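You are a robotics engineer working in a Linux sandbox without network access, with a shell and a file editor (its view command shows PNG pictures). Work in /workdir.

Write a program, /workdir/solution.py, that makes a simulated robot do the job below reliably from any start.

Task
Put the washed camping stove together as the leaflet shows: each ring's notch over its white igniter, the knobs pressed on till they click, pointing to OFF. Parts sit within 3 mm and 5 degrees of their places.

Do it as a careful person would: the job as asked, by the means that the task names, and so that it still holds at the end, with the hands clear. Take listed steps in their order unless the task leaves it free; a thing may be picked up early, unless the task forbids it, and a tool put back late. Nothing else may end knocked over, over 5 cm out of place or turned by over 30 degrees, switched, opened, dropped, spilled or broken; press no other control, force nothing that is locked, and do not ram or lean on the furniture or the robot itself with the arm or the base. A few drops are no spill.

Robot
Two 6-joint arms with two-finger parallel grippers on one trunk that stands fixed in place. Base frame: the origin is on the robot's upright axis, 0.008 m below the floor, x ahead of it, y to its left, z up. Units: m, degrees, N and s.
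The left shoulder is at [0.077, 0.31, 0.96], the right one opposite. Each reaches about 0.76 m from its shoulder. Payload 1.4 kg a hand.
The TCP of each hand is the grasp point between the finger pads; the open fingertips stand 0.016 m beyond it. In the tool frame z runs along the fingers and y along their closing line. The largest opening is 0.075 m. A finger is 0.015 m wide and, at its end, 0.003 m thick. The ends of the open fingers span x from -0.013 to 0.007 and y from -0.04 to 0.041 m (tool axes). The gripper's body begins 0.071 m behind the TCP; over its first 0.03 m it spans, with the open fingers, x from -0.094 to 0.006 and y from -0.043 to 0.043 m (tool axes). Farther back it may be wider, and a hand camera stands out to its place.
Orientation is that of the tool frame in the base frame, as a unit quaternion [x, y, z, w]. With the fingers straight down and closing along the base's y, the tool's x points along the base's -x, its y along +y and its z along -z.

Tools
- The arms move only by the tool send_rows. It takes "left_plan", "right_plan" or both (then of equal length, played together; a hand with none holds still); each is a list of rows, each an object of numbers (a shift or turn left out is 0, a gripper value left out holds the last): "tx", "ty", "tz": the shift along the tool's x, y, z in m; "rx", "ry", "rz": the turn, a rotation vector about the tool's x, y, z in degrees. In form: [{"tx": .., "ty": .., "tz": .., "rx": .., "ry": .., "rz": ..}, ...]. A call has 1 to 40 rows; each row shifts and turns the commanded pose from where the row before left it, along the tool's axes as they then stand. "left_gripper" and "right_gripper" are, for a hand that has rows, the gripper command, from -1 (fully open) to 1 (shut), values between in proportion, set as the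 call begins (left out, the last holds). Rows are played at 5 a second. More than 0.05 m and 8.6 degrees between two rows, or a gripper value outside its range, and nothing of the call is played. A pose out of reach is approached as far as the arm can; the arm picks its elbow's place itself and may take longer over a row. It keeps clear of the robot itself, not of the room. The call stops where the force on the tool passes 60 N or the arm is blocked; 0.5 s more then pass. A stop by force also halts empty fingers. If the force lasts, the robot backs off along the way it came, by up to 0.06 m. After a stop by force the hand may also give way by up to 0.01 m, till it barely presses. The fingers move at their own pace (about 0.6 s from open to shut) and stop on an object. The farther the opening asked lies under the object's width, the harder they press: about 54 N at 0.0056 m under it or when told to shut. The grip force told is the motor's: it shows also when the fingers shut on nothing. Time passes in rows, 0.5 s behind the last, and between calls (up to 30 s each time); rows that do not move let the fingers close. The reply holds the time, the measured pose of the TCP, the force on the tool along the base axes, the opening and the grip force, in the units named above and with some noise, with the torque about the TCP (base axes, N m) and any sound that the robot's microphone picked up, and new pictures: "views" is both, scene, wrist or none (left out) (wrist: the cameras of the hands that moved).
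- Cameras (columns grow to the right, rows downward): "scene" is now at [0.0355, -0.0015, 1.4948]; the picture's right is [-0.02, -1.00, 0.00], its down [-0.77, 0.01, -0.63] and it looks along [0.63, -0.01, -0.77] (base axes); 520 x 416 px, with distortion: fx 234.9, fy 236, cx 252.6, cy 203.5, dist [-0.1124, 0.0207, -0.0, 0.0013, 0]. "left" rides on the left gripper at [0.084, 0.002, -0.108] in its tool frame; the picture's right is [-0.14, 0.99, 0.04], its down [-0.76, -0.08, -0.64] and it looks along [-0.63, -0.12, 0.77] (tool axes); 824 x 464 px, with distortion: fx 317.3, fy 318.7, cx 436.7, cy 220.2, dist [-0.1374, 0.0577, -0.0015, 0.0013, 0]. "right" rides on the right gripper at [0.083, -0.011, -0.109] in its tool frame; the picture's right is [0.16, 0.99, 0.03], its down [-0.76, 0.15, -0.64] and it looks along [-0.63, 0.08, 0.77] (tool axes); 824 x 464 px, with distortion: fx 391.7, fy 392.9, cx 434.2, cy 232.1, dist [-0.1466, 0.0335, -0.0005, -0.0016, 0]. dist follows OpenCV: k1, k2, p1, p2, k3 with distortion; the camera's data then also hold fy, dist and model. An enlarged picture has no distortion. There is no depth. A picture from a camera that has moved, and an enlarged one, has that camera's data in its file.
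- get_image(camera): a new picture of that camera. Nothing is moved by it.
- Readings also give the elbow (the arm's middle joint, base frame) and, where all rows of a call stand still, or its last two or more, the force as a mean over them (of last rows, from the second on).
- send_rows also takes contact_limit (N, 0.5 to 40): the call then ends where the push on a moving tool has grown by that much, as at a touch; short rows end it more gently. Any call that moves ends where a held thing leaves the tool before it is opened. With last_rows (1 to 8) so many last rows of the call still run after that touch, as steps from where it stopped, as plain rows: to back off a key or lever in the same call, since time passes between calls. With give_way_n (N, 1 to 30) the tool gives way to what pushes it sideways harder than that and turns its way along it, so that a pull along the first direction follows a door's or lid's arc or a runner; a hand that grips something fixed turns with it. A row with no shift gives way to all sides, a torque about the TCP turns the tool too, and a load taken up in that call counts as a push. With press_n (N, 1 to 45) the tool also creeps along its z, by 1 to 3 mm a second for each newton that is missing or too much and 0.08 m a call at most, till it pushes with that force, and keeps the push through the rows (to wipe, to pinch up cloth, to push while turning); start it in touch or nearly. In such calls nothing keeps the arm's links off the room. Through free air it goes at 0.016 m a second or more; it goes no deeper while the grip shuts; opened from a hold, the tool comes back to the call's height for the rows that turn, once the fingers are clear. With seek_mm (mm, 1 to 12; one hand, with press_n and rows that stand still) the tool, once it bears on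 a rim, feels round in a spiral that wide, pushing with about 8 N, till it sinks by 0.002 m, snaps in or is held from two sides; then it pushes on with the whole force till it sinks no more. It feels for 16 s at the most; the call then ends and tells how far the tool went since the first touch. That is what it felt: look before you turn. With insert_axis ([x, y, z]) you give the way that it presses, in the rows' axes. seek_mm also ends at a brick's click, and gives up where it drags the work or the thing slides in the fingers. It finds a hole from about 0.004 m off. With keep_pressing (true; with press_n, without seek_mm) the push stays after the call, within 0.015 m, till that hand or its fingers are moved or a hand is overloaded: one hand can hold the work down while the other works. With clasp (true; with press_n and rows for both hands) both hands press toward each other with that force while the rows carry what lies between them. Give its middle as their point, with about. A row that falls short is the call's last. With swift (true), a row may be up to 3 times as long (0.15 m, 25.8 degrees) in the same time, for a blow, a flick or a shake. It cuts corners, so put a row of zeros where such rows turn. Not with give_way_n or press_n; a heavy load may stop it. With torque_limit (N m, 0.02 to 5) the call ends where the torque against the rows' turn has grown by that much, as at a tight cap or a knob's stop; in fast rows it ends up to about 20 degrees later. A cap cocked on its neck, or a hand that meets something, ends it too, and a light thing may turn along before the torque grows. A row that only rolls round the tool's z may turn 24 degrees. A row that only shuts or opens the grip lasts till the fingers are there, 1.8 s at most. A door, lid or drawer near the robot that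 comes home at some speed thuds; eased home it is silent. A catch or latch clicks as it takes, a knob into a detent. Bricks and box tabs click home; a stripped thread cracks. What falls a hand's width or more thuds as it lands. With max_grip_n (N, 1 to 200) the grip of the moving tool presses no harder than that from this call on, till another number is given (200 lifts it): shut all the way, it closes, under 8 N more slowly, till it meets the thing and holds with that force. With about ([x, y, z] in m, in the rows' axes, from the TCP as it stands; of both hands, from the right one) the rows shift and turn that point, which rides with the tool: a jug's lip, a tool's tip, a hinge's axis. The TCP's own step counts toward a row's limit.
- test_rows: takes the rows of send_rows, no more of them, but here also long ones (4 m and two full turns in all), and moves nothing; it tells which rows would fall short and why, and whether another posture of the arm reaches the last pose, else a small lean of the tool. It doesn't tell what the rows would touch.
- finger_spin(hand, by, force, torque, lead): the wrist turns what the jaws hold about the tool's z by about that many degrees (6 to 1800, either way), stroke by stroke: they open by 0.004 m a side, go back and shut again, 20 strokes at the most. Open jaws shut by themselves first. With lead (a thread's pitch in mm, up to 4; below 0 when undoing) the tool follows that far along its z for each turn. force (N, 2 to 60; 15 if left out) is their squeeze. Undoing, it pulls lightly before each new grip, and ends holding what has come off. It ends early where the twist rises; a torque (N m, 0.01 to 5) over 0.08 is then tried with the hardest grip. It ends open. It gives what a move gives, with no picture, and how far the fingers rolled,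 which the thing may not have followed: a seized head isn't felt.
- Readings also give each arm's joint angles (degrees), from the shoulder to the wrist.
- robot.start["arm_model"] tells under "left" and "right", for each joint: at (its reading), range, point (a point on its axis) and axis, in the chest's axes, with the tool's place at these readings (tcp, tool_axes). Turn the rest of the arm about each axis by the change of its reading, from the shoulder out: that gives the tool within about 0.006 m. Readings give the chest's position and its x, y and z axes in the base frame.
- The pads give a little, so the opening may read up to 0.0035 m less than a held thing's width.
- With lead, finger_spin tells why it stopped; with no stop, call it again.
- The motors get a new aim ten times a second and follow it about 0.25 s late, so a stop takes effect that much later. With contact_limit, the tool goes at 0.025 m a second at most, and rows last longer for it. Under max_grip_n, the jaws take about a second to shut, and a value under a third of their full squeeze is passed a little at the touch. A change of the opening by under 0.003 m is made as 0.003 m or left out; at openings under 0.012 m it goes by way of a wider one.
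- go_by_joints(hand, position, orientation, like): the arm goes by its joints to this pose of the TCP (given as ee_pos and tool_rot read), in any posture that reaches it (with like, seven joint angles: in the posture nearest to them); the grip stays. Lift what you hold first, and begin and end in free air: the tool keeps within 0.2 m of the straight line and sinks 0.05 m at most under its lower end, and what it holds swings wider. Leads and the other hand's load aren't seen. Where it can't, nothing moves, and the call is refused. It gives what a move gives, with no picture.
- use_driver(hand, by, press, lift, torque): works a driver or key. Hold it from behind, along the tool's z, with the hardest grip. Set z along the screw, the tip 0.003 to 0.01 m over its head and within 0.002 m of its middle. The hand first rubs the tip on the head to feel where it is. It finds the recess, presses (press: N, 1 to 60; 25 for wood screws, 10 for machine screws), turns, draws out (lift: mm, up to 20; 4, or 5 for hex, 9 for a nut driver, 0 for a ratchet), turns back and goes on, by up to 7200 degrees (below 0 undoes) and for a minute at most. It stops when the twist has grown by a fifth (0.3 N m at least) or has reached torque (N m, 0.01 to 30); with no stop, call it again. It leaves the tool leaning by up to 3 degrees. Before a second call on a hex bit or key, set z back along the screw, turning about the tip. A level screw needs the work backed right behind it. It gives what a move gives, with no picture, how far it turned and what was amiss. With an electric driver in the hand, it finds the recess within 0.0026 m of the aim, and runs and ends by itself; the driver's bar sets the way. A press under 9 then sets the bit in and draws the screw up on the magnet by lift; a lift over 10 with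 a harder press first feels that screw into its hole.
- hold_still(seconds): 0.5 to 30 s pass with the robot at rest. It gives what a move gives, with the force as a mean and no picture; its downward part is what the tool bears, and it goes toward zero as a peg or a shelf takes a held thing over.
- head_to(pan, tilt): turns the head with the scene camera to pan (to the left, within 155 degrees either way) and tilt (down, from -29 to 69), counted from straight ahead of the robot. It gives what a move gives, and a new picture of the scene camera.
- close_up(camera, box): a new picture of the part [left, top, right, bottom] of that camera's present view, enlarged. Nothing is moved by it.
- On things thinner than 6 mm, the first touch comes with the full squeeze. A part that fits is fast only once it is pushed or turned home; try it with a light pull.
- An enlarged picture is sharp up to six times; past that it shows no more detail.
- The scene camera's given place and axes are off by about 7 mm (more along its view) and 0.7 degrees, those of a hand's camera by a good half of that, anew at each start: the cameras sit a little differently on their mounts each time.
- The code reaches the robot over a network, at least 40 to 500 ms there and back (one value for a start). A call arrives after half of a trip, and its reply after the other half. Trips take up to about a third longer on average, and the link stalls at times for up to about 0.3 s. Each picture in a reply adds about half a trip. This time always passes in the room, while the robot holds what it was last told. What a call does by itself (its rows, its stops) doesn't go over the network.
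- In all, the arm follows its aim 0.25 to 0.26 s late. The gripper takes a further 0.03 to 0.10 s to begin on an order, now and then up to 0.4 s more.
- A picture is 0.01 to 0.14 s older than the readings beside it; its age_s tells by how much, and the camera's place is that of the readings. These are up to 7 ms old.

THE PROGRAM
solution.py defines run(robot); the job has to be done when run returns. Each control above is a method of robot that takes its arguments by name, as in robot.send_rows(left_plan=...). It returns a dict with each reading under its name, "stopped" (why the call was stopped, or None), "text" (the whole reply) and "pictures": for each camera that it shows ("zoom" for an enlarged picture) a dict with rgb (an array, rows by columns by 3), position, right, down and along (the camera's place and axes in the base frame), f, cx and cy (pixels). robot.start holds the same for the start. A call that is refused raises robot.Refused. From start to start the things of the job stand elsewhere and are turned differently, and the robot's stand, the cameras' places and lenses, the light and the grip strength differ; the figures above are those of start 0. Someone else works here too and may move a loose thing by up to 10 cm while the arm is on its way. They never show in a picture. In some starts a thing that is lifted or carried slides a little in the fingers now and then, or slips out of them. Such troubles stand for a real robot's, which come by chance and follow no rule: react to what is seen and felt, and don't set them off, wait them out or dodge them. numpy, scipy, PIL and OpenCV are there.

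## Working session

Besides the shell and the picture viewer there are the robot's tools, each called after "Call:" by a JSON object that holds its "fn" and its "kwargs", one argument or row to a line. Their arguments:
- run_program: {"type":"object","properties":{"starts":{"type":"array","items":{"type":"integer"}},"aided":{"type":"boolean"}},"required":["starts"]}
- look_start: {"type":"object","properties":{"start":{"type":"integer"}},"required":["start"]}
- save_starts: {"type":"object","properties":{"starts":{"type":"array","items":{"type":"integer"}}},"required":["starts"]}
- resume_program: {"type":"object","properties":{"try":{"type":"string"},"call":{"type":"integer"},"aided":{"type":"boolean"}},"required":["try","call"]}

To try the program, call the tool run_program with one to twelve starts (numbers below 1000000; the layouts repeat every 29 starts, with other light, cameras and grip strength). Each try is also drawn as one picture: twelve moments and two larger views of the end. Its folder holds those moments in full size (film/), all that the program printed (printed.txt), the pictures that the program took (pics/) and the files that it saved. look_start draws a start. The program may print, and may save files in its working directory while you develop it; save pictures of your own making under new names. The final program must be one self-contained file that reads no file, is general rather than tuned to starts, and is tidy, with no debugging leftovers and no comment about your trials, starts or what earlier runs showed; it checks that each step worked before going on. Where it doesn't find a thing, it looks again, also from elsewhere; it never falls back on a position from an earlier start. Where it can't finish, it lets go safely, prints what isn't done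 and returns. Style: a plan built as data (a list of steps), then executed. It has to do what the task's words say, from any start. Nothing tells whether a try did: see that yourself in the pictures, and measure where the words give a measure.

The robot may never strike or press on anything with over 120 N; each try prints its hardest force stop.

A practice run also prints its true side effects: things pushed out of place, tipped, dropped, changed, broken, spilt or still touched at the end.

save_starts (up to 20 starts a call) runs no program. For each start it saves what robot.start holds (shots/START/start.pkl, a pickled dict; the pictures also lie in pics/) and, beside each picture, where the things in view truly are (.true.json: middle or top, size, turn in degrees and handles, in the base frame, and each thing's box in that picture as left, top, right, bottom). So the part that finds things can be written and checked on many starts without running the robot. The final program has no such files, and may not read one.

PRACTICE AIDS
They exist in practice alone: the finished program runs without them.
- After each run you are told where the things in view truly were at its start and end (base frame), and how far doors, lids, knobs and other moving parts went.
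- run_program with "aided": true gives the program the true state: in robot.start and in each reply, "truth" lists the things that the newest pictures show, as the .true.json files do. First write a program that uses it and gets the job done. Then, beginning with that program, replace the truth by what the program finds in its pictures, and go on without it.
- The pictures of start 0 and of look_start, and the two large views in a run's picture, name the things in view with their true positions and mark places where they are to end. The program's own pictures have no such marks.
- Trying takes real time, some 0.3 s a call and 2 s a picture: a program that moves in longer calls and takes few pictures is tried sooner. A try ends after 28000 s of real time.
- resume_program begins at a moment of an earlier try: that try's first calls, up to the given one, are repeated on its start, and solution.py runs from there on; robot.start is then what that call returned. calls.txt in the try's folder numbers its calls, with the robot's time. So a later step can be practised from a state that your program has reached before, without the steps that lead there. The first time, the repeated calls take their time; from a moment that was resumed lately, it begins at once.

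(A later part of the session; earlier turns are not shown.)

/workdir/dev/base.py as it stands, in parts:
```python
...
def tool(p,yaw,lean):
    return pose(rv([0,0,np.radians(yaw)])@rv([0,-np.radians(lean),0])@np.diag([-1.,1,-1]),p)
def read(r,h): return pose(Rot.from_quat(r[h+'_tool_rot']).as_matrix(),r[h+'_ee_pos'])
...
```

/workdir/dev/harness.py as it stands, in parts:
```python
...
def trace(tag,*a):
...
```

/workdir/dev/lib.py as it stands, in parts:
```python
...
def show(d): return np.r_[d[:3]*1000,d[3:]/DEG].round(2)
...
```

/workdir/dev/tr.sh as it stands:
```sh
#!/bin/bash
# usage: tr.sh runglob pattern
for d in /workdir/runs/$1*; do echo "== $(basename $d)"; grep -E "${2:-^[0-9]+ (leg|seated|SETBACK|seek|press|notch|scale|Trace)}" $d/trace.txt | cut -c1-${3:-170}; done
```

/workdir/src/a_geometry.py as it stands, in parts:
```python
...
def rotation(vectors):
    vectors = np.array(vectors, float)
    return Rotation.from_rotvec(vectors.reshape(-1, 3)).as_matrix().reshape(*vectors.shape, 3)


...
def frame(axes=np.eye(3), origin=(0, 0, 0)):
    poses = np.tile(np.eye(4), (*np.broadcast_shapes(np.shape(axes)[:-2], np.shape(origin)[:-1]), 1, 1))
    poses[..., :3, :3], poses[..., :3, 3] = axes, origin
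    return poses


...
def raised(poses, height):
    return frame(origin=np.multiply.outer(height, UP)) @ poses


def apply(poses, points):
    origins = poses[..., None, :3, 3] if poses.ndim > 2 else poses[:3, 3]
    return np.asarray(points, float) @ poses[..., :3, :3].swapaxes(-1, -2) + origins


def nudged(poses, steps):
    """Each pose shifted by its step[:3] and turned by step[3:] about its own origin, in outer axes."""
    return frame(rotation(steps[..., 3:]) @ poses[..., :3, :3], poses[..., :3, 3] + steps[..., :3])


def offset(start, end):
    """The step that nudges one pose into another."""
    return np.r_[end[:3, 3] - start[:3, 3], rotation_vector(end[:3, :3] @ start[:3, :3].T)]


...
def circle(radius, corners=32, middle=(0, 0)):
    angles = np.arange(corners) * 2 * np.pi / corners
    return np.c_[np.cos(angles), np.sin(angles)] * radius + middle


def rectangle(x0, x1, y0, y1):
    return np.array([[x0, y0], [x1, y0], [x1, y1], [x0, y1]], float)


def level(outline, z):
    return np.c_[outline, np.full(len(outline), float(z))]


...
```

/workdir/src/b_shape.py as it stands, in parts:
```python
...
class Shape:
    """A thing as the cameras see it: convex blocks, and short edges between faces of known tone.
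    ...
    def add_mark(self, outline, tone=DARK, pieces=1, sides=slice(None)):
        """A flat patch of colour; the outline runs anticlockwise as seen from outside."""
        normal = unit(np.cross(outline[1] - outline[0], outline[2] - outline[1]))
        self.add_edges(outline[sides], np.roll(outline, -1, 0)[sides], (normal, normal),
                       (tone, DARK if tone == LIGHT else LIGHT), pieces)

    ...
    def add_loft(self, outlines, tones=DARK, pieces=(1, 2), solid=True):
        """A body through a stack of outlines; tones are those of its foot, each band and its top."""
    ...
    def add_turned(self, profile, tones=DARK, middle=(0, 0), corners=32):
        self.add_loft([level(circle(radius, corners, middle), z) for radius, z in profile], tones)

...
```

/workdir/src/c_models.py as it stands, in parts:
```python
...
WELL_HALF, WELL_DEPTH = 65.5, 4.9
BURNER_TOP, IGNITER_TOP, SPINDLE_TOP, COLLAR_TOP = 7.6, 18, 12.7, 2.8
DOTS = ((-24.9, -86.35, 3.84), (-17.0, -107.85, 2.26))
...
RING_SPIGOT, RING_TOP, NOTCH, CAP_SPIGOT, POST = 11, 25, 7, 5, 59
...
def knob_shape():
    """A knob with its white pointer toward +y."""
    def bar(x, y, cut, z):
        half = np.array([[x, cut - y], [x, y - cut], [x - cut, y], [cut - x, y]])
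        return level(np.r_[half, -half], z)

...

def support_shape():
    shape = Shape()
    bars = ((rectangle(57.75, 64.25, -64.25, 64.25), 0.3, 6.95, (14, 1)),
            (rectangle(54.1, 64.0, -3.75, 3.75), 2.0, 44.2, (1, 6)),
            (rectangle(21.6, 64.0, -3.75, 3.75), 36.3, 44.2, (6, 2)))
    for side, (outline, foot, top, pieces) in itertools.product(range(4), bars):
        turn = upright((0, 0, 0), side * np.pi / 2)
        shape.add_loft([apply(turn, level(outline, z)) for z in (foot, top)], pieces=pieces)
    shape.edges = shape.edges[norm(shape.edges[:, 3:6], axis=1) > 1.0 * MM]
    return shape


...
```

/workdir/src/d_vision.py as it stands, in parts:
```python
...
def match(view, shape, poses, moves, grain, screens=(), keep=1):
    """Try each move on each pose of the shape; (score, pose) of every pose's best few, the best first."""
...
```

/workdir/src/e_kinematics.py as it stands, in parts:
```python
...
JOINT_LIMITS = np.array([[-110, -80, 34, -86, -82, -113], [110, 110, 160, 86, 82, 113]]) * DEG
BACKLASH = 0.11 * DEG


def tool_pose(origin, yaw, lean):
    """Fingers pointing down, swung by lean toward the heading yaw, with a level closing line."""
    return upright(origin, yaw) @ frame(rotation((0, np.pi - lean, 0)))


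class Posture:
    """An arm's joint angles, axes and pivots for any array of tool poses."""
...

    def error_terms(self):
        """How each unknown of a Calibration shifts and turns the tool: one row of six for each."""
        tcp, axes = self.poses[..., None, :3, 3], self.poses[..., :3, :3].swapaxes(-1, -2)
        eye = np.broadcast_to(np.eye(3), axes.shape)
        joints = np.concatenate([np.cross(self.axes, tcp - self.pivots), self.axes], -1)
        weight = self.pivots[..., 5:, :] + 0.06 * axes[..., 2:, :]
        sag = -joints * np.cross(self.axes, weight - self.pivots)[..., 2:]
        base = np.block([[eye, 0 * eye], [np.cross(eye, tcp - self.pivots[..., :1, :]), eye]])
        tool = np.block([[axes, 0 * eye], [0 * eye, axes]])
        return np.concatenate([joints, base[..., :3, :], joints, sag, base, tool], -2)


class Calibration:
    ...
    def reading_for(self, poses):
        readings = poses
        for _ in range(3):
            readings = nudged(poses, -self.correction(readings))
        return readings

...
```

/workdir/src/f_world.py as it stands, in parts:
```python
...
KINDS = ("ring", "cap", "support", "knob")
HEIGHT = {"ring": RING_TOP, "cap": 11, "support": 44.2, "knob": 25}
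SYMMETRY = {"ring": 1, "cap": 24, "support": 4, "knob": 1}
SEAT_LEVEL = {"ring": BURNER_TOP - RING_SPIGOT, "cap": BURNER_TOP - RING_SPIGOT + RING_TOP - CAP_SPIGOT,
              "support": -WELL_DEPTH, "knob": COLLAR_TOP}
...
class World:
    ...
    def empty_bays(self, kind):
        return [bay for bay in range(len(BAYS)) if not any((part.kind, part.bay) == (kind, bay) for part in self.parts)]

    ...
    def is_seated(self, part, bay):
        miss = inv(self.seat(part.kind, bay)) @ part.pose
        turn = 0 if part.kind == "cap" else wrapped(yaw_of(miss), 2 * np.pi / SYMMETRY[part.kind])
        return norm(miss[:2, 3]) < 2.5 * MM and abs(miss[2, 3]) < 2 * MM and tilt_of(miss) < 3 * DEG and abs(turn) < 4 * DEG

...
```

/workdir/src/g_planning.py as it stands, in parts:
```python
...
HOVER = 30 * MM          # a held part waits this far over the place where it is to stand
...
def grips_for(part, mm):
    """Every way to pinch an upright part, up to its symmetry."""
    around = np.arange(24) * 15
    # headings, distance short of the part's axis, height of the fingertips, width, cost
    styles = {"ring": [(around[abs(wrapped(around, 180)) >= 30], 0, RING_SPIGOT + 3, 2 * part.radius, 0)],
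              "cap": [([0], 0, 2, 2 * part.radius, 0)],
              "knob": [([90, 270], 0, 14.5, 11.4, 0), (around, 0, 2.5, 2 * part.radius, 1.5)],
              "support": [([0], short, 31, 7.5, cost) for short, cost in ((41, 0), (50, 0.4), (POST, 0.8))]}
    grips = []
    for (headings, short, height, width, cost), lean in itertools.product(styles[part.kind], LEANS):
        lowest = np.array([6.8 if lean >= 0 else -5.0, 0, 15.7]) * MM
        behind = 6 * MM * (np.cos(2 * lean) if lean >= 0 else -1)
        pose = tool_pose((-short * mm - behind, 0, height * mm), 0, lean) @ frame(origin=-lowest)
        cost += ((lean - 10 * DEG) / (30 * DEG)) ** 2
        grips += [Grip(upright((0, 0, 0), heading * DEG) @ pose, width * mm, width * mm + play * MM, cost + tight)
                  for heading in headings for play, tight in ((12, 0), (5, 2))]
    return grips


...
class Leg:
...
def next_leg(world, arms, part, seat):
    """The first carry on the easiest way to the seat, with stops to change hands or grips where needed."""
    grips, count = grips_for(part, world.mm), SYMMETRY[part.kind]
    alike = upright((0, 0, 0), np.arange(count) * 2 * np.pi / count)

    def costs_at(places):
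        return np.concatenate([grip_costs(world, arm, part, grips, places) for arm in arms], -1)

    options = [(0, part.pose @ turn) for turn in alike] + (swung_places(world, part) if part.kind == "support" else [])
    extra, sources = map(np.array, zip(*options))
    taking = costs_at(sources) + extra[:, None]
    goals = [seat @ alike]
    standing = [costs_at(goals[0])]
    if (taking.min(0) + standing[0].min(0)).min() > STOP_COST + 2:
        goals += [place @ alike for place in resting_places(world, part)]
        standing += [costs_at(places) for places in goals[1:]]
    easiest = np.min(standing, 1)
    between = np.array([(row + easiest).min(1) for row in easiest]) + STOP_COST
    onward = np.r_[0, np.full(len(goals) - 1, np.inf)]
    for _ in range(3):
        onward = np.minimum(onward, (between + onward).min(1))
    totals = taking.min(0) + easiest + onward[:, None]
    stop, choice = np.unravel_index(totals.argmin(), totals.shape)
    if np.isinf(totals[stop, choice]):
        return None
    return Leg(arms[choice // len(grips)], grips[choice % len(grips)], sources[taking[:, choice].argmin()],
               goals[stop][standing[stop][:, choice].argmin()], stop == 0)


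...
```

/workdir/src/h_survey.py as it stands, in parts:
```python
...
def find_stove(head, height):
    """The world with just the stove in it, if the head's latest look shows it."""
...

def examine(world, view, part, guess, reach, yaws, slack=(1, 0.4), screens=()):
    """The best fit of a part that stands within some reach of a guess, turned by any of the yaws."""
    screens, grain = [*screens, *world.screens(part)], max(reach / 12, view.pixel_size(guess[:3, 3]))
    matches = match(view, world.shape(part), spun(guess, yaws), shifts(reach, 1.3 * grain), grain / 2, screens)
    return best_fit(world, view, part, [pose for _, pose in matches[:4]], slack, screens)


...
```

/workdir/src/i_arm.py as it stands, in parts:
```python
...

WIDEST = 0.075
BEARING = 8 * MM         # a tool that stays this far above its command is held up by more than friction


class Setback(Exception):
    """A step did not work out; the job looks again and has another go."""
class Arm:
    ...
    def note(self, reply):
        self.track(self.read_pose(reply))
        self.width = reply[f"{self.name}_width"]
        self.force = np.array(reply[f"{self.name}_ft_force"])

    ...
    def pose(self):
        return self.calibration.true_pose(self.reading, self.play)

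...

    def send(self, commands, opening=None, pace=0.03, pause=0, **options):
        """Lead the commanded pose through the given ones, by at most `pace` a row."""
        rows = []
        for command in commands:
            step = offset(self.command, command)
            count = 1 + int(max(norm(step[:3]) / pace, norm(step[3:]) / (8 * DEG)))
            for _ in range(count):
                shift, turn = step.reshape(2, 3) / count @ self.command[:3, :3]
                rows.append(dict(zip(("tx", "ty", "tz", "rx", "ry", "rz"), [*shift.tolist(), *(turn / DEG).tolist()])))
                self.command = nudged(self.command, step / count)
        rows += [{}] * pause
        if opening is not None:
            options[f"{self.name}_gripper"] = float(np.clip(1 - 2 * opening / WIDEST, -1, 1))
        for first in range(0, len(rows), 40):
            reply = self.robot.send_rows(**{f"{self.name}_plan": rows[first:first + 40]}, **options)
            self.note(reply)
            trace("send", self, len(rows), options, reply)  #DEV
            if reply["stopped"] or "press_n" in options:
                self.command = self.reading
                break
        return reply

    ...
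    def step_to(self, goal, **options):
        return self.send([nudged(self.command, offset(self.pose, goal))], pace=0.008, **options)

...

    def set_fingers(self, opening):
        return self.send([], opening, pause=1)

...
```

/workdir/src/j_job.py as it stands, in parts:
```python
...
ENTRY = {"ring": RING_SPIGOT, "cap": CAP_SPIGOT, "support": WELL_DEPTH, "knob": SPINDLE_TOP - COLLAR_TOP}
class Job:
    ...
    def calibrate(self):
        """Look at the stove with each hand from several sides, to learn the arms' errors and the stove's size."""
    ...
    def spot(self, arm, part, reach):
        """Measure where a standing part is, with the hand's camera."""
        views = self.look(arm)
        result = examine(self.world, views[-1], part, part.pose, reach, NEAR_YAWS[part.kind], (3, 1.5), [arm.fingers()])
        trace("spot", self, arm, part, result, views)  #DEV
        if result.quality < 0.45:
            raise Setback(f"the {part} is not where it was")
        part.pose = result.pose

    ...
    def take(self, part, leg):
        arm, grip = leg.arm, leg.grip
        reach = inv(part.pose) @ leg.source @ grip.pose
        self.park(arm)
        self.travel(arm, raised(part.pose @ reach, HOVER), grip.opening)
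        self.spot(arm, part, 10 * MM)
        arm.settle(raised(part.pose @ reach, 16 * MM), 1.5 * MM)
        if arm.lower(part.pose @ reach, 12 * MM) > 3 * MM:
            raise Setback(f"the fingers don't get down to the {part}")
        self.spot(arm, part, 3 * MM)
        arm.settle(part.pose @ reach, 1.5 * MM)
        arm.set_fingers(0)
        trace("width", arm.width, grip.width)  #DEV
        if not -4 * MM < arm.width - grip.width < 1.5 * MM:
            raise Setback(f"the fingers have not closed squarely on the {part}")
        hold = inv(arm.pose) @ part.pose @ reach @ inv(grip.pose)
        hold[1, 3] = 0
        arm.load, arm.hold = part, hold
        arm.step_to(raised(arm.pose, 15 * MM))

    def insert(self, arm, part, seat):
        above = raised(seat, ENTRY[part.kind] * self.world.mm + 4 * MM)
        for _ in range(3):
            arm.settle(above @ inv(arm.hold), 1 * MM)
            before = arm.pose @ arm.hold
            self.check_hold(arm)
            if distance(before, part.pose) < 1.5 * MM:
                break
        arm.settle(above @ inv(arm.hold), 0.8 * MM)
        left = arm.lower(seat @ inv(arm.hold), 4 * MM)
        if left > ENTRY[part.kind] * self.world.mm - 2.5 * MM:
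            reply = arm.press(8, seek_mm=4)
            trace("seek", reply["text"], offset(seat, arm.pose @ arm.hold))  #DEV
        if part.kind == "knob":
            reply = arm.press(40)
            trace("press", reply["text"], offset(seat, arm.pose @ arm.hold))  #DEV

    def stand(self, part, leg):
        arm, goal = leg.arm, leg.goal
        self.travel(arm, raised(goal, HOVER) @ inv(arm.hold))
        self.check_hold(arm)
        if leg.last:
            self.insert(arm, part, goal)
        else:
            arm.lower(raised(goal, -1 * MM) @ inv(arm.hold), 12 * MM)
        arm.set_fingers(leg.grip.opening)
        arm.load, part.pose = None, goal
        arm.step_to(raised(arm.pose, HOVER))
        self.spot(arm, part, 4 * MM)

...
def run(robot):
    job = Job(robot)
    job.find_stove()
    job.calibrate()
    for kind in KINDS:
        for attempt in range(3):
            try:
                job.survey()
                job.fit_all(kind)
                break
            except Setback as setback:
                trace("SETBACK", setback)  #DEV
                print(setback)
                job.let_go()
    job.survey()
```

```bash
cd /workdir && python - <<'E'
import pickle,glob,collections,re
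C=collections.Counter()
for f in glob.glob('/workdir/runs/*/log.pkl'):
    try: L=pickle.load(open(f,'rb'))
    except Exception: continue
    for l in L:
        o=l[2] if isinstance(l,tuple) and len(l)>2 else l
        if isinstance(o,dict):
            for t in str(o.get('text','')).splitlines():
                if not re.match(r'(time_s|left_|right_|chest|head|left joints|right joints)',t): C[re.sub(r'-?[\d.]+','#',t)[:150]]+=1
for k,v in C.most_common(20): print(v,k)
print(L[-1][2].keys() if isinstance(L[-1],tuple) else 0)
L=pickle.load(open(glob.glob('/workdir/runs/014*/log.pkl')[0],'rb'));print({k:v for k,v in L[365][2].items() if k[:4] not in('left','righ','text','trut','ches')})
E
python - <<'E'
p='/workdir/src/c_models.py';s=open(p).read()
a=s.index('    def bar(x, y, cut, z)');b=s.index('def support_shape')
s=s[:a]+'''    def bar(radius, z):
        corner = circle(radius, 8, (3.2, 13.25))[:3]
        half = np.r_[corner, corner[::-1] * [-1, 1]]
        return level(np.r_[half, -half], z)

    shape = Shape()
    shape.add_turned([(18, 0.4), (18, 9.55), (16, 11.75)], corners=48)
    shape.add_loft([bar(2.77, 11), bar(2.77, 21.85), bar(1.96, 23.8), bar(0.3, 24.6)], pieces=(3, 3))
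    shape.add_mark(level(rectangle(-1.57, 1.57, 1.9, 14.1), 25), LIGHT, pieces=5)
    return shape


'''+s[b:]
s=s.replace("12.7, 2.8","12.7, 3.2");open(p,'w').write(s)
p='/workdir/src/f_world.py';s=open(p).read()
s=s.replace("RING_TOP - CAP_SPIGOT,","RING_TOP - CAP_SPIGOT - 0.8,").replace("norm(miss[:2, 3]) < 2.5 * MM and abs(miss[2, 3]) < 2 * MM","norm(miss[:2, 3]) < 2.8 * MM and abs(miss[2, 3]) < 1.6 * MM")
s=s.replace('''SYMMETRY =''','''WEIGHT = {"ring": 0.3, "cap": 0.6, "support": 2.4, "knob": 0.2}    # roughly, in newtons
SYMMETRY =''',1)
open(p,'w').write(s)
p='/workdir/src/e_kinematics.py';s=open(p).read()
s=s.replace("BACKLASH = 0.11 * DEG\n","STIFFNESS = np.array([80, 80, 80, 10, 10, 10])    # of the joints, in N m a radian\nBACKLASH = 0.11 * DEG\n")
s=s.replace('''    def error_terms(self):''','''    def straining(self, force, point):
        """The commands under which the soft joints, in these postures, exert a force at a point of the tool."""
        levers = apply(self.poses, [point]) - self.pivots
        strains = dot(np.cross(levers, force), self.axes) / STIFFNESS
        moves = frame(rotation(self.axes * strains[..., None]), self.pivots) @ frame(origin=-self.pivots)
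        return functools.reduce(np.matmul, np.moveaxis(moves, -3, 0)) @ self.poses

    def error_terms(self):''');open(p,'w').write(s)
p='/workdir/src/g_planning.py';s=open(p).read()
s=s.replace("0, 14.5, 11.4, 0), (around, 0, 2.5,","0, 14, 12, 0), (around, 0, 2.5,")
s=s.replace('''    standing = [costs_at(goals[0])]
''','''    loose = [part.kind == "knob" and grip.width > part.radius * world.mm for grip in grips]
    standing = [np.where(loose * len(arms), np.inf, costs_at(goals[0]))]    # a knob is pressed on by its bar
''');open(p,'w').write(s)
p='/workdir/src/h_survey.py';s=open(p).read()
s=s.replace("slack=(1, 0.4)","slack=(0.3, 0.2)");open(p,'w').write(s)

p='/workdir/src/i_arm.py';s=open(p).read()
a=s.index('    def send(');b=s.index('    def set_fingers')
s=s[:a]+'''    def send(self, commands, opening=None, pace=0.03, pause=0):
        """Lead the commanded pose through the given ones, by at most `pace` a row."""
        rows = []
        for command in commands:
            step = offset(self.command, command)
            count = 1 + int(max(norm(step[:3]) / pace, norm(step[3:]) / (8 * DEG)))
            for _ in range(count):
                shift, turn = step.reshape(2, 3) / count @ self.command[:3, :3]
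                rows.append(dict(zip(("tx", "ty", "tz", "rx", "ry", "rz"), [*shift.tolist(), *(turn / DEG).tolist()])))
                self.command = nudged(self.command, step / count)
        rows += [{}] * pause
        fingers = {} if opening is None else {f"{self.name}_gripper": float(max(1 - 2 * opening / WIDEST, -1))}
        for first in range(0, len(rows), 40):
            reply = self.robot.send_rows(**{f"{self.name}_plan": rows[first:first + 40]}, **fingers)
            self.note(reply)
            trace("send", self, len(rows), fingers, reply)  #DEV
            if reply["stopped"]:
                self.command = self.reading
                raise Setback(f"the {self.name} arm {reply['stopped']}")
        return reply

    def carrying(self, readings):
        """The commands that hold the tool at these readings under the weight of its load."""
        if not self.load:
            return readings
        return Posture(self.side, readings).straining(WEIGHT[self.load.kind] * UP, self.hold[:3, 3])

    def follow(self, path, opening=None, pace=0.03):
        self.send(self.carrying(self.calibration.reading_for(np.array(path))), opening, pace, pause=1)

    def rise(self, height):
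        self.follow([self.pose, raised(self.pose, height)], pace=0.01)

    def settle(self, goal, tolerance, tries=5):
        """Work the soft joints toward a pose till the tool is over it; its height matters less."""
        for _ in range(tries):
            miss = offset(self.pose, goal)
            if norm(miss[:2]) < tolerance and abs(miss[2]) < 3 * MM and norm(miss[3:]) < 0.8 * DEG:
                break
            miss[2] *= abs(miss[2]) > 2 * MM
            self.send([nudged(self.command, miss)], pace=0.008)

    def lower(self, goal, stride):
        """Go down to a pose in strides, till the tool is there or bears on something; returns the height left."""
        miss = goal[:3, 3] - self.pose[:3, 3]
        for _ in range(20):
            if miss[2] > -0.8 * MM:
                break
            self.send([frame(origin=[*miss[:2], np.clip(miss[2], -stride, -2 * MM)]) @ self.command], pace=0.008)
            before, miss = miss, goal[:3, 3] - self.pose[:3, 3]
            trace("down", offset(goal, self.pose))  #DEV
            held_up = (self.carrying(self.reading) - self.command)[2, 3] > BEARING
            if miss[2] - before[2] < 0.7 * MM and (held_up or self.force[2] > 4):
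                break
        return -miss[2]

    def pressing(self, force):
        return Posture(self.side, self.reading).straining(-force * UP, FINGERTIPS)

    def press(self, force):
        """Push straight down on whatever the tool bears on; with no force, just relax. Returns what was heard."""
        return self.send([self.pressing(force)], pace=0.02).get("heard") or ""

    def rub(self, goal):
        """Circle over a pose under a light push, so that a part which rests on a rim drops in."""
        middle = frame(origin=(goal - self.pose)[:3, 3] * [1, 1, 0]) @ self.pressing(1.5)
        spiral = np.tile(level(circle(1, 8), 0), (3, 1)) * np.linspace(2 * MM, 6 * MM, 24)[:, None]
        self.send([middle, *frame(origin=spiral) @ middle, middle], pace=0.008)

'''+s[b:]
s=s.replace("WIDEST = 0.075\n","WIDEST = 0.075\nFINGERTIPS = np.array([0, 0, 0.015])\n")
open(p,'w').write(s)

p='/workdir/src/j_job.py';s=open(p).read()
s=s.replace("arm.step_to(raised(arm.pose, 15 * MM))","arm.rise(20 * MM)").replace("arm.step_to(raised(arm.pose, HOVER))","arm.rise(HOVER)")
a=s.index('        left = arm.lower(seat');b=s.index('    def stand(')
s=s[:a]+'''        if arm.lower(seat @ inv(arm.hold), 4 * MM) > ENTRY[part.kind] * self.world.mm / 2.5:
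            arm.rub(seat @ inv(arm.hold))
            trace("seek", offset(seat, arm.pose @ arm.hold))  #DEV
        if part.kind == "knob":
            for force in (8, 16, 24, 30, 36, 42, 47, 52):
                heard = arm.press(force)
                trace("press", force, arm.force, heard, offset(seat, arm.pose @ arm.hold))  #DEV
                if heard or arm.force[2] > 48:
                    break
            arm.press(force / 3)

'''+s[b:]
s=s.replace('''        arm.set_fingers(leg.grip.opening)
''','''        arm.press(0)
        arm.set_fingers(leg.grip.opening)
''').replace("NEAR_YAWS[part.kind], (3, 1.5)","NEAR_YAWS[part.kind], (3, 1)")
s=s.replace('''    job.find_stove()
    job.calibrate()
    for kind in KINDS:
''','''    if not job.world:
        job.find_stove()
        job.calibrate()
    for kind in KINDS:
        if not job.world.empty_bays(kind):
            continue
''')
open(p,'w').write(s)
E
cd dev; python -c "
from lib import *
P=tool_pose((.45,.3,.82),0,10*DEG);print(show(offset(P,Posture(1,P).straining(-40*UP,FINGERTIPS))),Posture(1,np.array([P,P])).straining(UP,FINGERTIPS).shape)"
```

```text
181 # times; it has an f, cx and cy of its own
137 taken
15 stops so far: #, the hardest at # N
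2 the left tool went since the first touch: [#, #, #]
1 heard: snap
1 stopped in row # (left hand): the held thing left the tool; the commanded pose is now the measured one
1 stopped in row # (left hand): the force on the tool passed its limit at # N (the readings are from after the stop); the commanded pose is now the meas
0
{'stopped': None, 'time_s': 513.5, 'head pan, tilt': [4.9, 56.0], 'heard': 'snap', 'pictures': {}}
[-78.6    0.   -80.47   0.    17.36   0.  ] (2, 4, 4)
```

Call:
{"fn": "resume_program", "kwargs": {
  "try": "014_start25",
  "call": 376,
  "aided": true
}}

```text
start 25: the program ran to its end; ended at 748 s after 146 calls; force stops 0; side effects: none; picture: runs/016_start25/film.png
truly, at the start (base frame, m): medium burner ring middle [0.304, 0.278, 0.751], turned 107.0 degrees; medium burner cap middle [0.371, -0.15, 0.744], turned 135.0 degrees; pan support middle [0.385, 0.615, 0.761], turned 179.0 degrees; small burner ring middle [0.347, -0.003, 0.751], turned 39.0 degrees; small burner cap middle [0.3, 0.374, 0.744], turned -79.0 degrees; pan support middle [0.639, 0.578, 0.761], turned 98.0 degrees; large burner ring middle [0.438, -0.302, 0.751], turned 88.0 degrees; large burner cap middle [0.328, 0.081, 0.744], turned -45.0 degrees; pan support middle [0.648, -0.145, 0.761], turned -27.0 degrees; stove knob middle [0.298, 0.434, 0.751], turned 113.0 degrees; stove knob middle [0.319, -0.109, 0.751], turned 71.0 degrees; stove knob middle [0.457, -0.081, 0.751], turned 104.0 degrees; camping stove middle [0.529, 0.23, 0.776], turned -86.0 degrees
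truly, at the end (base frame, m): medium burner ring middle [0.542, 0.39, 0.806], turned -86.0 degrees; medium burner cap middle [0.543, 0.389, 0.818], turned -161.0 degrees; pan support middle [0.543, 0.39, 0.814], turned -176.0 degrees; small burner ring middle [0.552, 0.232, 0.806], turned -86.0 degrees; small burner cap middle [0.552, 0.231, 0.818], turned -16.0 degrees; pan support middle [0.552, 0.231, 0.814], turned 94.0 degrees; large burner ring middle [0.564, 0.074, 0.806], turned -86.0 degrees; large burner cap middle [0.564, 0.074, 0.818], turned -87.0 degrees; pan support middle [0.564, 0.074, 0.814], turned 4.0 degrees; stove knob middle [0.419, 0.381, 0.812], turned -86.0 degrees; stove knob middle [0.43, 0.223, 0.812], turned -86.0 degrees; stove knob middle [0.441, 0.065, 0.812], turned -85.0 degrees
cpu 42
```

```bash
cd /workdir; dev/tr.sh 016 '^[0-9]+ (leg|seated|SETBACK|seek|press|notch|Trace|hold|spot|width)' 150
```

```text
== 016_start25
4 leg knob 1 right lean 10 w 12.3 open 24 head -90 from [ 0.32 -0.11] to [ 0.32 -0.07] last False
6 spot knob [sh 0.97 q 0.94 n 68] moved (1.8 -0.5 -0.6 -0.2 -0.3 -0.2) truth-est [-2.5  0.6  2.1] yaw 0.2 tilt 0/0.3
13 spot knob [sh 0.97 q 0.92 n 59] moved (-0.5 0.1 0.6 0.1 -0.0 0.2) truth-est [-2.   0.6  1.5] yaw -0.0 tilt 0/0.3
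14 width 0.0113 0.01229
18 hold knob [sh 1.00 q 0.97 n 67] moved (-0.4 -0.8 1.3 0.4 0.1 -0.1) truth-est [-0.2 -0.2  0.2] yaw -0.5 tilt 0/0.8
27 spot knob [sh 0.98 q 0.94 n 68] moved (1.4 2.5 -1.4 0.2 -0.1 -0.1) truth-est [-0.2 -1.1  2. ] yaw -0.4 tilt 0/0.2
27 leg knob 1 left lean 10 w 12.3 open 24 head 90 from [ 0.32 -0.07] to [0.43 0.22] last True
31 spot knob [sh 0.97 q 0.93 n 69] moved (-1.2 -2.1 1.6 -0.0 -0.0 -0.2) truth-est [1.  1.  0.4] yaw -0.3 tilt 0/0.2
35 spot knob [sh 0.94 q 0.89 n 57] moved (0.0 0.2 0.2 0.0 -0.0 -0.2) truth-est [0.9 0.8 0.3] yaw -0.0 tilt 0/0.2
36 width 0.0113 0.01229
40 hold knob [sh 0.97 q 0.91 n 65] moved (0.2 0.2 1.0 0.1 -0.5 0.1) truth-est [ 0.3 -0.6 -0.8] yaw 0.5 tilt 1/0.4
46 hold knob [sh 1.00 q 0.94 n 67] moved (-0.0 -0.0 0.1 -0.1 -0.2 0.1) truth-est [ 0.6 -0.6 -1.1] yaw -0.3 tilt 1/0.2
53 press 8 [-1.4  0.2  6.8]  (-0.9 -0.3 -0.5 -0.2 -0.1 0.0)
54 press 16 [ 0.2 -0.6 12.8] snap (-1.6 0.1 -2.2 -0.1 0.1 0.1)
59 spot knob [sh 0.99 q 0.91 n 70] moved (0.5 0.1 -0.7 -0.1 -0.1 -0.1) truth-est [ 0.  -0.1 -0.5] yaw 0.1 tilt 0/0.1
59 seated knob (0.5 0.1 -0.7 -0.1 -0.1 -0.1) True
59 leg knob 0 left lean 10 w 12.3 open 24 head 90 from [0.42 0.38] to [0.42 0.38] last True
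61 spot knob [sh 0.99 q 0.90 n 70] moved (0.6 -0.1 1.6 -0.1 0.7 1.0) truth-est [ 0.1  0.4 -0.3] yaw -0.3 tilt 0/0.5
65 spot knob [sh 0.95 q 0.87 n 57] moved (-0.1 -0.0 0.2 -0.1 0.1 0.1) truth-est [ 0.1  0.4 -0.5] yaw -0.4 tilt 0/0.4
66 width 0.0113 0.01229
70 hold knob [sh 1.00 q 0.94 n 67] moved (0.0 0.1 0.6 0.1 -0.3 0.1) truth-est [ 0.4 -0.3 -0.9] yaw -0.4 tilt 1/0.3
74 hold knob [sh 0.99 q 0.91 n 66] moved (-0.0 -0.0 0.0 0.0 0.1 0.0) truth-est [-0.1 -0.  -1.1] yaw 0.0 tilt 1/0.2
80 press 8 [-0.5 -0.1  6.8]  (-0.5 -0.3 -0.4 0.0 0.1 -0.1)
81 press 16 [-2.6 -0.4 13.3] snap (-1.3 -0.8 -2.3 -0.1 0.3 -0.1)
86 spot knob [sh 0.99 q 0.90 n 70] moved (0.4 0.1 -0.6 0.0 -0.1 -0.4) truth-est [ 0.2 -0.6 -0.6] yaw 0.4 tilt 0/0.1
86 seated knob (0.4 0.1 -0.6 0.0 -0.1 -0.4) True
86 leg knob 2 right lean 10 w 12.3 open 24 head -90 from [ 0.46 -0.15] to [ 0.32 -0.07] last False
89 spot knob [sh 0.98 q 0.95 n 69] moved (1.3 0.8 -0.4 0.0 -0.3 0.2) truth-est [-2.4 -0.2  1.8] yaw -0.2 tilt 0/0.2
96 spot knob [sh 0.97 q 0.93 n 58] moved (-0.1 -0.3 0.5 -0.0 -0.2 0.2) truth-est [-2.3  0.1  1.4] yaw -0.4 tilt 0/0.4
97 width 0.0113 0.01229
101 hold knob [sh 1.00 q 0.97 n 66] moved (-0.3 -0.6 1.6 0.4 0.1 -0.3) truth-est [-0.2 -0.5 -0.1] yaw -0.4 tilt 0/0.4
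110 spot knob [sh 0.97 q 0.93 n 68] moved (1.9 1.8 -1.4 0.2 -0.1 -1.6) truth-est [ 0.3 -1.3  2. ] yaw 0.1 tilt 0/0.3
110 leg knob 2 left lean 10 w 12.3 open 24 head 90 from [ 0.32 -0.07] to [0.44 0.06] last True
114 spot knob [sh 0.97 q 0.93 n 69] moved (-1.1 -1.9 1.6 0.0 0.0 -0.4) truth-est [1.5 0.6 0.4] yaw 0.5 tilt 0/0.3
118 spot knob [sh 0.94 q 0.89 n 57] moved (-0.2 -0.2 0.1 -0.2 0.0 -0.0) truth-est [1.7 0.7 0.3] yaw 0.5 tilt 0/0.1
119 width 0.0113 0.01229
123 hold knob [sh 0.94 q 0.86 n 62] moved (0.4 0.2 0.6 0.1 -0.6 0.1) truth-est [ 0.2 -0.2 -0.5] yaw 0.5 tilt 0/0.3
126 hold knob [sh 0.96 q 0.91 n 64] moved (-0.1 -0.0 0.1 -0.0 -0.3 0.1) truth-est [ 0.3  0.5 -1. ] yaw -0.2 tilt 0/0.4
128 hold knob [sh 1.00 q 0.94 n 67] moved (-0.0 -0.0 0.1 0.0 -0.1 0.1) truth-est [ 0.7  0.1 -0.3] yaw -0.3 tilt 0/0.4
134 press 8 [-0.7  1.5  6.2]  (-1.0 0.1 -0.6 -0.1 -0.1 0.6)
135 press 16 [ 1.3 -0.2 13.5]  (-1.6 0.2 -2.2 0.1 0.1 0.7)
136 press 24 [ 0.7 -0.8 21.2] snap (-2.2 0.8 -4.8 0.3 0.3 0.7)
141 spot knob [sh 0.99 q 0.92 n 70] moved (0.4 0.0 -0.6 -0.0 -0.1 0.4) truth-est [ 0.1  0.3 -0.7] yaw 0.6 tilt 0/0.1
141 seated knob (0.4 0.0 -0.6 -0.0 -0.1 0.4) True
```

```bash
cd /workdir && sed -i 's/12.7, 3.2/12.7, 2.7/' src/c_models.py
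```

```text
(no output)
```

Call:
{"fn": "run_program", "kwargs": {
  "starts": [0,3,21,24],
  "aided": true
}}

```text
start 0: the program ran to its end; ended at 769 s after 475 calls; force stops 0; side effects: none; picture: runs/017_start0/film.png
truly, at the start (base frame, m): medium burner ring middle [0.492, 0.27, 0.76], turned -93.0 degrees; medium burner cap middle [0.449, 0.019, 0.753], turned -111.0 degrees; pan support middle [0.608, 0.555, 0.769], turned -28.0 degrees; small burner ring middle [0.549, -0.299, 0.76], turned -165.0 degrees; small burner cap middle [0.405, -0.358, 0.753], turned 18.0 degrees; pan support middle [0.744, 0.464, 0.769], turned 139.0 degrees; large burner ring middle [0.487, -0.423, 0.76], turned 15.0 degrees; large burner cap middle [0.452, 0.11, 0.753], turned -72.0 degrees; pan support middle [0.696, -0.331, 0.769], turned 121.0 degrees; stove knob middle [0.492, 0.177, 0.76], turned 113.0 degrees; stove knob middle [0.391, -0.196, 0.76], turned -54.0 degrees; stove knob middle [0.42, -0.095, 0.76], turned -20.0 degrees; camping stove middle [0.653, 0.065, 0.784], turned -98.0 degrees
truly, at the end (base frame, m): medium burner ring middle [0.501, 0.361, 0.76], turned -90.0 degrees; medium burner cap middle [0.449, 0.019, 0.753], turned -111.0 degrees; pan support middle [0.696, 0.211, 0.82], turned -98.0 degrees; small burner ring middle [0.549, -0.299, 0.76], turned -165.0 degrees; small burner cap middle [0.5, -0.219, 0.753], turned -121.0 degrees; pan support middle [0.742, 0.465, 0.769], turned 139.0 degrees; large burner ring middle [0.654, -0.086, 0.812], turned -98.0 degrees; large burner cap middle [0.452, 0.11, 0.753], turned -72.0 degrees; pan support middle [0.654, -0.086, 0.822], turned 82.0 degrees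; stove knob middle [0.581, 0.226, 0.818], turned -98.0 degrees; stove knob middle [0.54, -0.07, 0.818], turned -98.0 degrees; stove knob middle [0.561, 0.078, 0.818], turned -99.0 degrees
the medium ring is not where it was
the medium ring is not where it was
the medium ring is not where it was
the fingers have not closed squarely on the small cap
the medium cap is not where it was
the medium cap is not where it was
the fingers don't get down to the support
the fingers don't get down to the support
the fingers don't get down to the support
cpu 87

start 3: the program ran to its end; ended at 494 s after 358 calls; force stops 0; side effects: cs knob is still touched; cs lid large is still touched; picture: runs/017_start3/film.png
truly, at the start (base frame, m): medium burner ring middle [0.496, 0.155, 0.744], turned -15.0 degrees; medium burner cap middle [0.449, 0.216, 0.737], turned 50.0 degrees; pan support middle [0.458, 0.541, 0.755], turned -141.0 degrees; small burner ring middle [0.67, -0.283, 0.744], turned 129.0 degrees; small burner cap middle [0.514, 0.049, 0.737], turned -139.0 degrees; pan support middle [0.658, 0.594, 0.755], turned -80.0 degrees; large burner ring middle [0.535, -0.145, 0.744], turned -57.0 degrees; large burner cap middle [0.494, -0.033, 0.737], turned -71.0 degrees; pan support middle [0.738, -0.108, 0.755], turned 65.0 degrees; stove knob middle [0.442, 0.322, 0.744], turned -29.0 degrees; stove knob middle [0.628, -0.219, 0.744], turned 53.0 degrees; stove knob middle [0.46, 0.062, 0.744], turned 136.0 degrees
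truly, at the end (base frame, m): medium burner ring middle [0.658, 0.376, 0.801], turned -76.0 degrees; medium burner cap middle [0.449, 0.216, 0.737], turned 50.0 degrees; pan support middle [0.458, 0.541, 0.755], turned -141.0 degrees; small burner cap middle [0.514, 0.049, 0.737], turned -139.0 degrees; pan support middle [0.658, 0.594, 0.755], turned -80.0 degrees; large burner cap middle [0.497, -0.033, 0.742], turned -74.0 degrees; pan support middle [0.738, -0.108, 0.755], turned 65.0 degrees; stove knob middle [0.536, 0.345, 0.808], turned -76.0 degrees; stove knob middle [0.616, 0.026, 0.814], turned -75.0 degrees; stove knob middle [0.576, 0.186, 0.808], turned -76.0 degrees; camping stove middle [0.675, 0.211, 0.771], turned -76.0 degrees
no way to carry the large ring to its place
no way to carry the large ring to its place
no way to carry the large ring to its place
the medium cap is not where it was
the medium cap is not where it was
the medium cap is not where it was
the support is not where it was
the support is not where it was
the support is not where it was
the knob is not where it was
the knob is not where it was
the right arm stopped in row 4 (right hand): the arm was blocked; the commanded pose is now the measured one
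^^^^^^^^^^^^^^^^^^^^^^^^^^^^^^^^^^^^^^^
  File "/workdir/src/i_arm.py", line 63, in send
    raise Setback(f"the {self.name} arm {reply['stopped']}")
lib.Setback: the right arm stopped in row 2 (right hand): the arm was blocked (hand on something outside); the commanded pose is now the measured one

cpu 67

start 21: the program ran to its end; ended at 525 s after 601 calls; force stops 0; side effects: none; picture: runs/017_start21/film.png
truly, at the start (base frame, m): medium burner ring middle [0.546, -0.283, 0.746], turned -63.0 degrees; medium burner cap middle [0.488, 0.142, 0.738], turned 80.0 degrees; pan support middle [0.589, 0.425, 0.756], turned 106.0 degrees; small burner ring middle [0.46, -0.36, 0.746], turned 149.0 degrees; small burner cap middle [0.493, -0.209, 0.738], turned 11.0 degrees; pan support middle [0.802, 0.351, 0.756], turned 1.0 degrees; large burner ring middle [0.495, 0.267, 0.746], turned 143.0 degrees; large burner cap middle [0.468, -0.034, 0.738], turned -96.0 degrees; pan support middle [0.707, -0.465, 0.756], turned 0.0 degrees; stove knob middle [0.513, 0.079, 0.746], turned 114.0 degrees; stove knob middle [0.678, -0.332, 0.746], turned 102.0 degrees; stove knob middle [0.503, -0.103, 0.746], turned 155.0 degrees
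truly, at the end (base frame, m): medium burner ring middle [0.546, -0.283, 0.746], turned -63.0 degrees; medium burner cap middle [0.488, 0.142, 0.738], turned 80.0 degrees; pan support middle [0.589, 0.425, 0.756], turned 106.0 degrees; small burner ring middle [0.46, -0.36, 0.746], turned 149.0 degrees; small burner cap middle [0.493, -0.209, 0.738], turned 11.0 degrees; pan support middle [0.802, 0.351, 0.756], turned 1.0 degrees; large burner ring middle [0.495, 0.267, 0.746], turned 143.0 degrees; large burner cap middle [0.694, -0.158, 0.809], turned -85.0 degrees; pan support middle [0.707, -0.465, 0.756], turned 0.0 degrees; stove knob middle [0.513, 0.079, 0.746], turned 114.0 degrees; stove knob middle [0.678, -0.332, 0.746], turned 102.0 degrees; stove knob middle [0.503, -0.103, 0.746], turned 155.0 degrees
no way to carry the small ring to its place
no way to carry the small ring to its place
no way to carry the small ring to its place
the large cap is not where it was
the large cap is not where it was
not in sight: large cap
not in sight: large cap
not in sight: large cap
not in sight: large cap
not in sight: large cap
not in sight: large cap
not in sight: large cap
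run
    try: (main or run)(r)
         ~~~~~~~~~~~~~^^^
  File "/workdir/src/j_job.py", line 267, in run
    job.survey()
    ~~~~~~~~~~^^
  File "/workdir/src/j_job.py", line 120, in survey
    raise Setback("not in sight: " + ", ".join(map(str, self.missing)))
lib.Setback: not in sight: large cap

cpu 93

start 24: the program ran to its end; ended at 718 s after 376 calls; force stops 0; side effects: none; picture: runs/017_start24/film.png
truly, at the start (base frame, m): medium burner ring middle [0.531, -0.237, 0.749], turned -111.0 degrees; medium burner cap middle [0.336, -0.176, 0.742], turned 67.0 degrees; pan support middle [0.501, 0.496, 0.759], turned -2.0 degrees; small burner ring middle [0.428, -0.262, 0.749], turned -163.0 degrees; small burner cap middle [0.435, 0.372, 0.742], turned -92.0 degrees; pan support middle [0.701, 0.391, 0.759], turned 83.0 degrees; large burner ring middle [0.313, -0.266, 0.749], turned -28.0 degrees; large burner cap middle [0.388, -0.012, 0.742], turned 16.0 degrees; pan support middle [0.645, -0.393, 0.759], turned 66.0 degrees; stove knob middle [0.398, 0.223, 0.749], turned -1.0 degrees; stove knob middle [0.401, 0.063, 0.749], turned -140.0 degrees; stove knob middle [0.709, -0.254, 0.749], turned 140.0 degrees; camping stove middle [0.591, 0.055, 0.775], turned -99.0 degrees
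truly, at the end (base frame, m): medium burner ring middle [0.354, -0.088, 0.749], turned -59.0 degrees; medium burner cap middle [0.398, -0.248, 0.742], turned -86.0 degrees; pan support middle [0.639, 0.209, 0.813], turned -9.0 degrees; small burner ring middle [0.614, 0.051, 0.805], turned -99.0 degrees; small burner cap middle [0.435, 0.372, 0.742], turned -92.0 degrees; pan support middle [0.701, 0.391, 0.759], turned 83.0 degrees; large burner ring middle [0.589, -0.107, 0.805], turned -99.0 degrees; large burner cap middle [0.589, -0.108, 0.817], turned 51.0 degrees; pan support middle [0.588, -0.107, 0.813], turned 81.0 degrees; stove knob middle [0.398, 0.223, 0.749], turned -1.0 degrees; stove knob middle [0.401, 0.063, 0.749], turned -140.0 degrees; stove knob middle [0.709, -0.254, 0.749], turned 140.0 degrees
the medium ring is not where it was
the medium ring is not where it was
the medium ring is not where it was
the fingers have not closed squarely on the medium cap
the medium cap is not where it was
the medium cap is not where it was
the support is not where it was
the support is not where it was
the support is not where it was
the knob is not where it was
the knob is not where it was
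the knob is not where it was
cpu 57
```

```bash
cd /workdir; dev/tr.sh 017 '^[0-9]+ (SETBACK|seek|notch|scale|Trace|seated.*False)' 150
```

```text
== 017_start0
38 scale 0.9658 0.9646
106 SETBACK the medium ring is not where it was
120 SETBACK the medium ring is not where it was
133 SETBACK the medium ring is not where it was
199 SETBACK the fingers have not closed squarely on the small cap
210 SETBACK the medium cap is not where it was
225 SETBACK the medium cap is not where it was
295 seek (-0.9 2.5 2.0 2.0 -2.4 -0.2)
309 SETBACK the fingers don't get down to the support
316 notch -121 [sh 0.80 q 0.57 n 47] [sh 0.62 q 0.47 n 36]
324 SETBACK the fingers don't get down to the support
331 notch -120 [sh 0.78 q 0.56 n 46] [sh 0.63 q 0.47 n 36]
338 SETBACK the fingers don't get down to the support
345 notch -121 [sh 0.82 q 0.58 n 48] [sh 0.62 q 0.47 n 36]
475 notch -120 [sh 0.80 q 0.57 n 47] [sh 0.62 q 0.47 n 36]
== 017_start21
39 scale 1.052 1.052
51 SETBACK no way to carry the small ring to its place
55 SETBACK no way to carry the small ring to its place
59 SETBACK no way to carry the small ring to its place
66 SETBACK the large cap is not where it was
99 SETBACK the large cap is not where it was
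165 SETBACK not in sight: large cap
225 SETBACK not in sight: large cap
288 SETBACK not in sight: large cap
349 SETBACK not in sight: large cap
413 SETBACK not in sight: large cap
475 SETBACK not in sight: large cap
539 SETBACK not in sight: large cap
601 Traceback (most recent call last):
== 017_start24
38 scale 1.034 1.035
132 SETBACK the medium ring is not where it was
148 SETBACK the medium ring is not where it was
163 SETBACK the medium ring is not where it was
184 SETBACK the fingers have not closed squarely on the medium cap
222 SETBACK the medium cap is not where it was
233 SETBACK the medium cap is not where it was
267 seated support (2.8 -1.5 2.6 -0.3 -2.1 0.0) False
324 SETBACK the support is not where it was
333 SETBACK the support is not where it was
342 SETBACK the support is not where it was
351 SETBACK the knob is not where it was
360 SETBACK the knob is not where it was
369 SETBACK the knob is not where it was
== 017_start3
38 scale 1.052 1.056
70 notch 100 [sh 0.87 q 0.68 n 100] [sh 0.52 q 0.37 n 66]
96 SETBACK no way to carry the large ring to its place
104 SETBACK no way to carry the large ring to its place
108 SETBACK no way to carry the large ring to its place
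119 SETBACK the medium cap is not where it was
135 SETBACK the medium cap is not where it was
149 SETBACK the medium cap is not where it was
158 SETBACK the support is not where it was
167 SETBACK the support is not where it was
176 SETBACK the support is not where it was
264 SETBACK the knob is not where it was
296 SETBACK the knob is not where it was
339 SETBACK the right arm stopped in row 4 (right hand): the arm was blocked; the commanded pose is now the measured one
358 Traceback (most recent call last):
```

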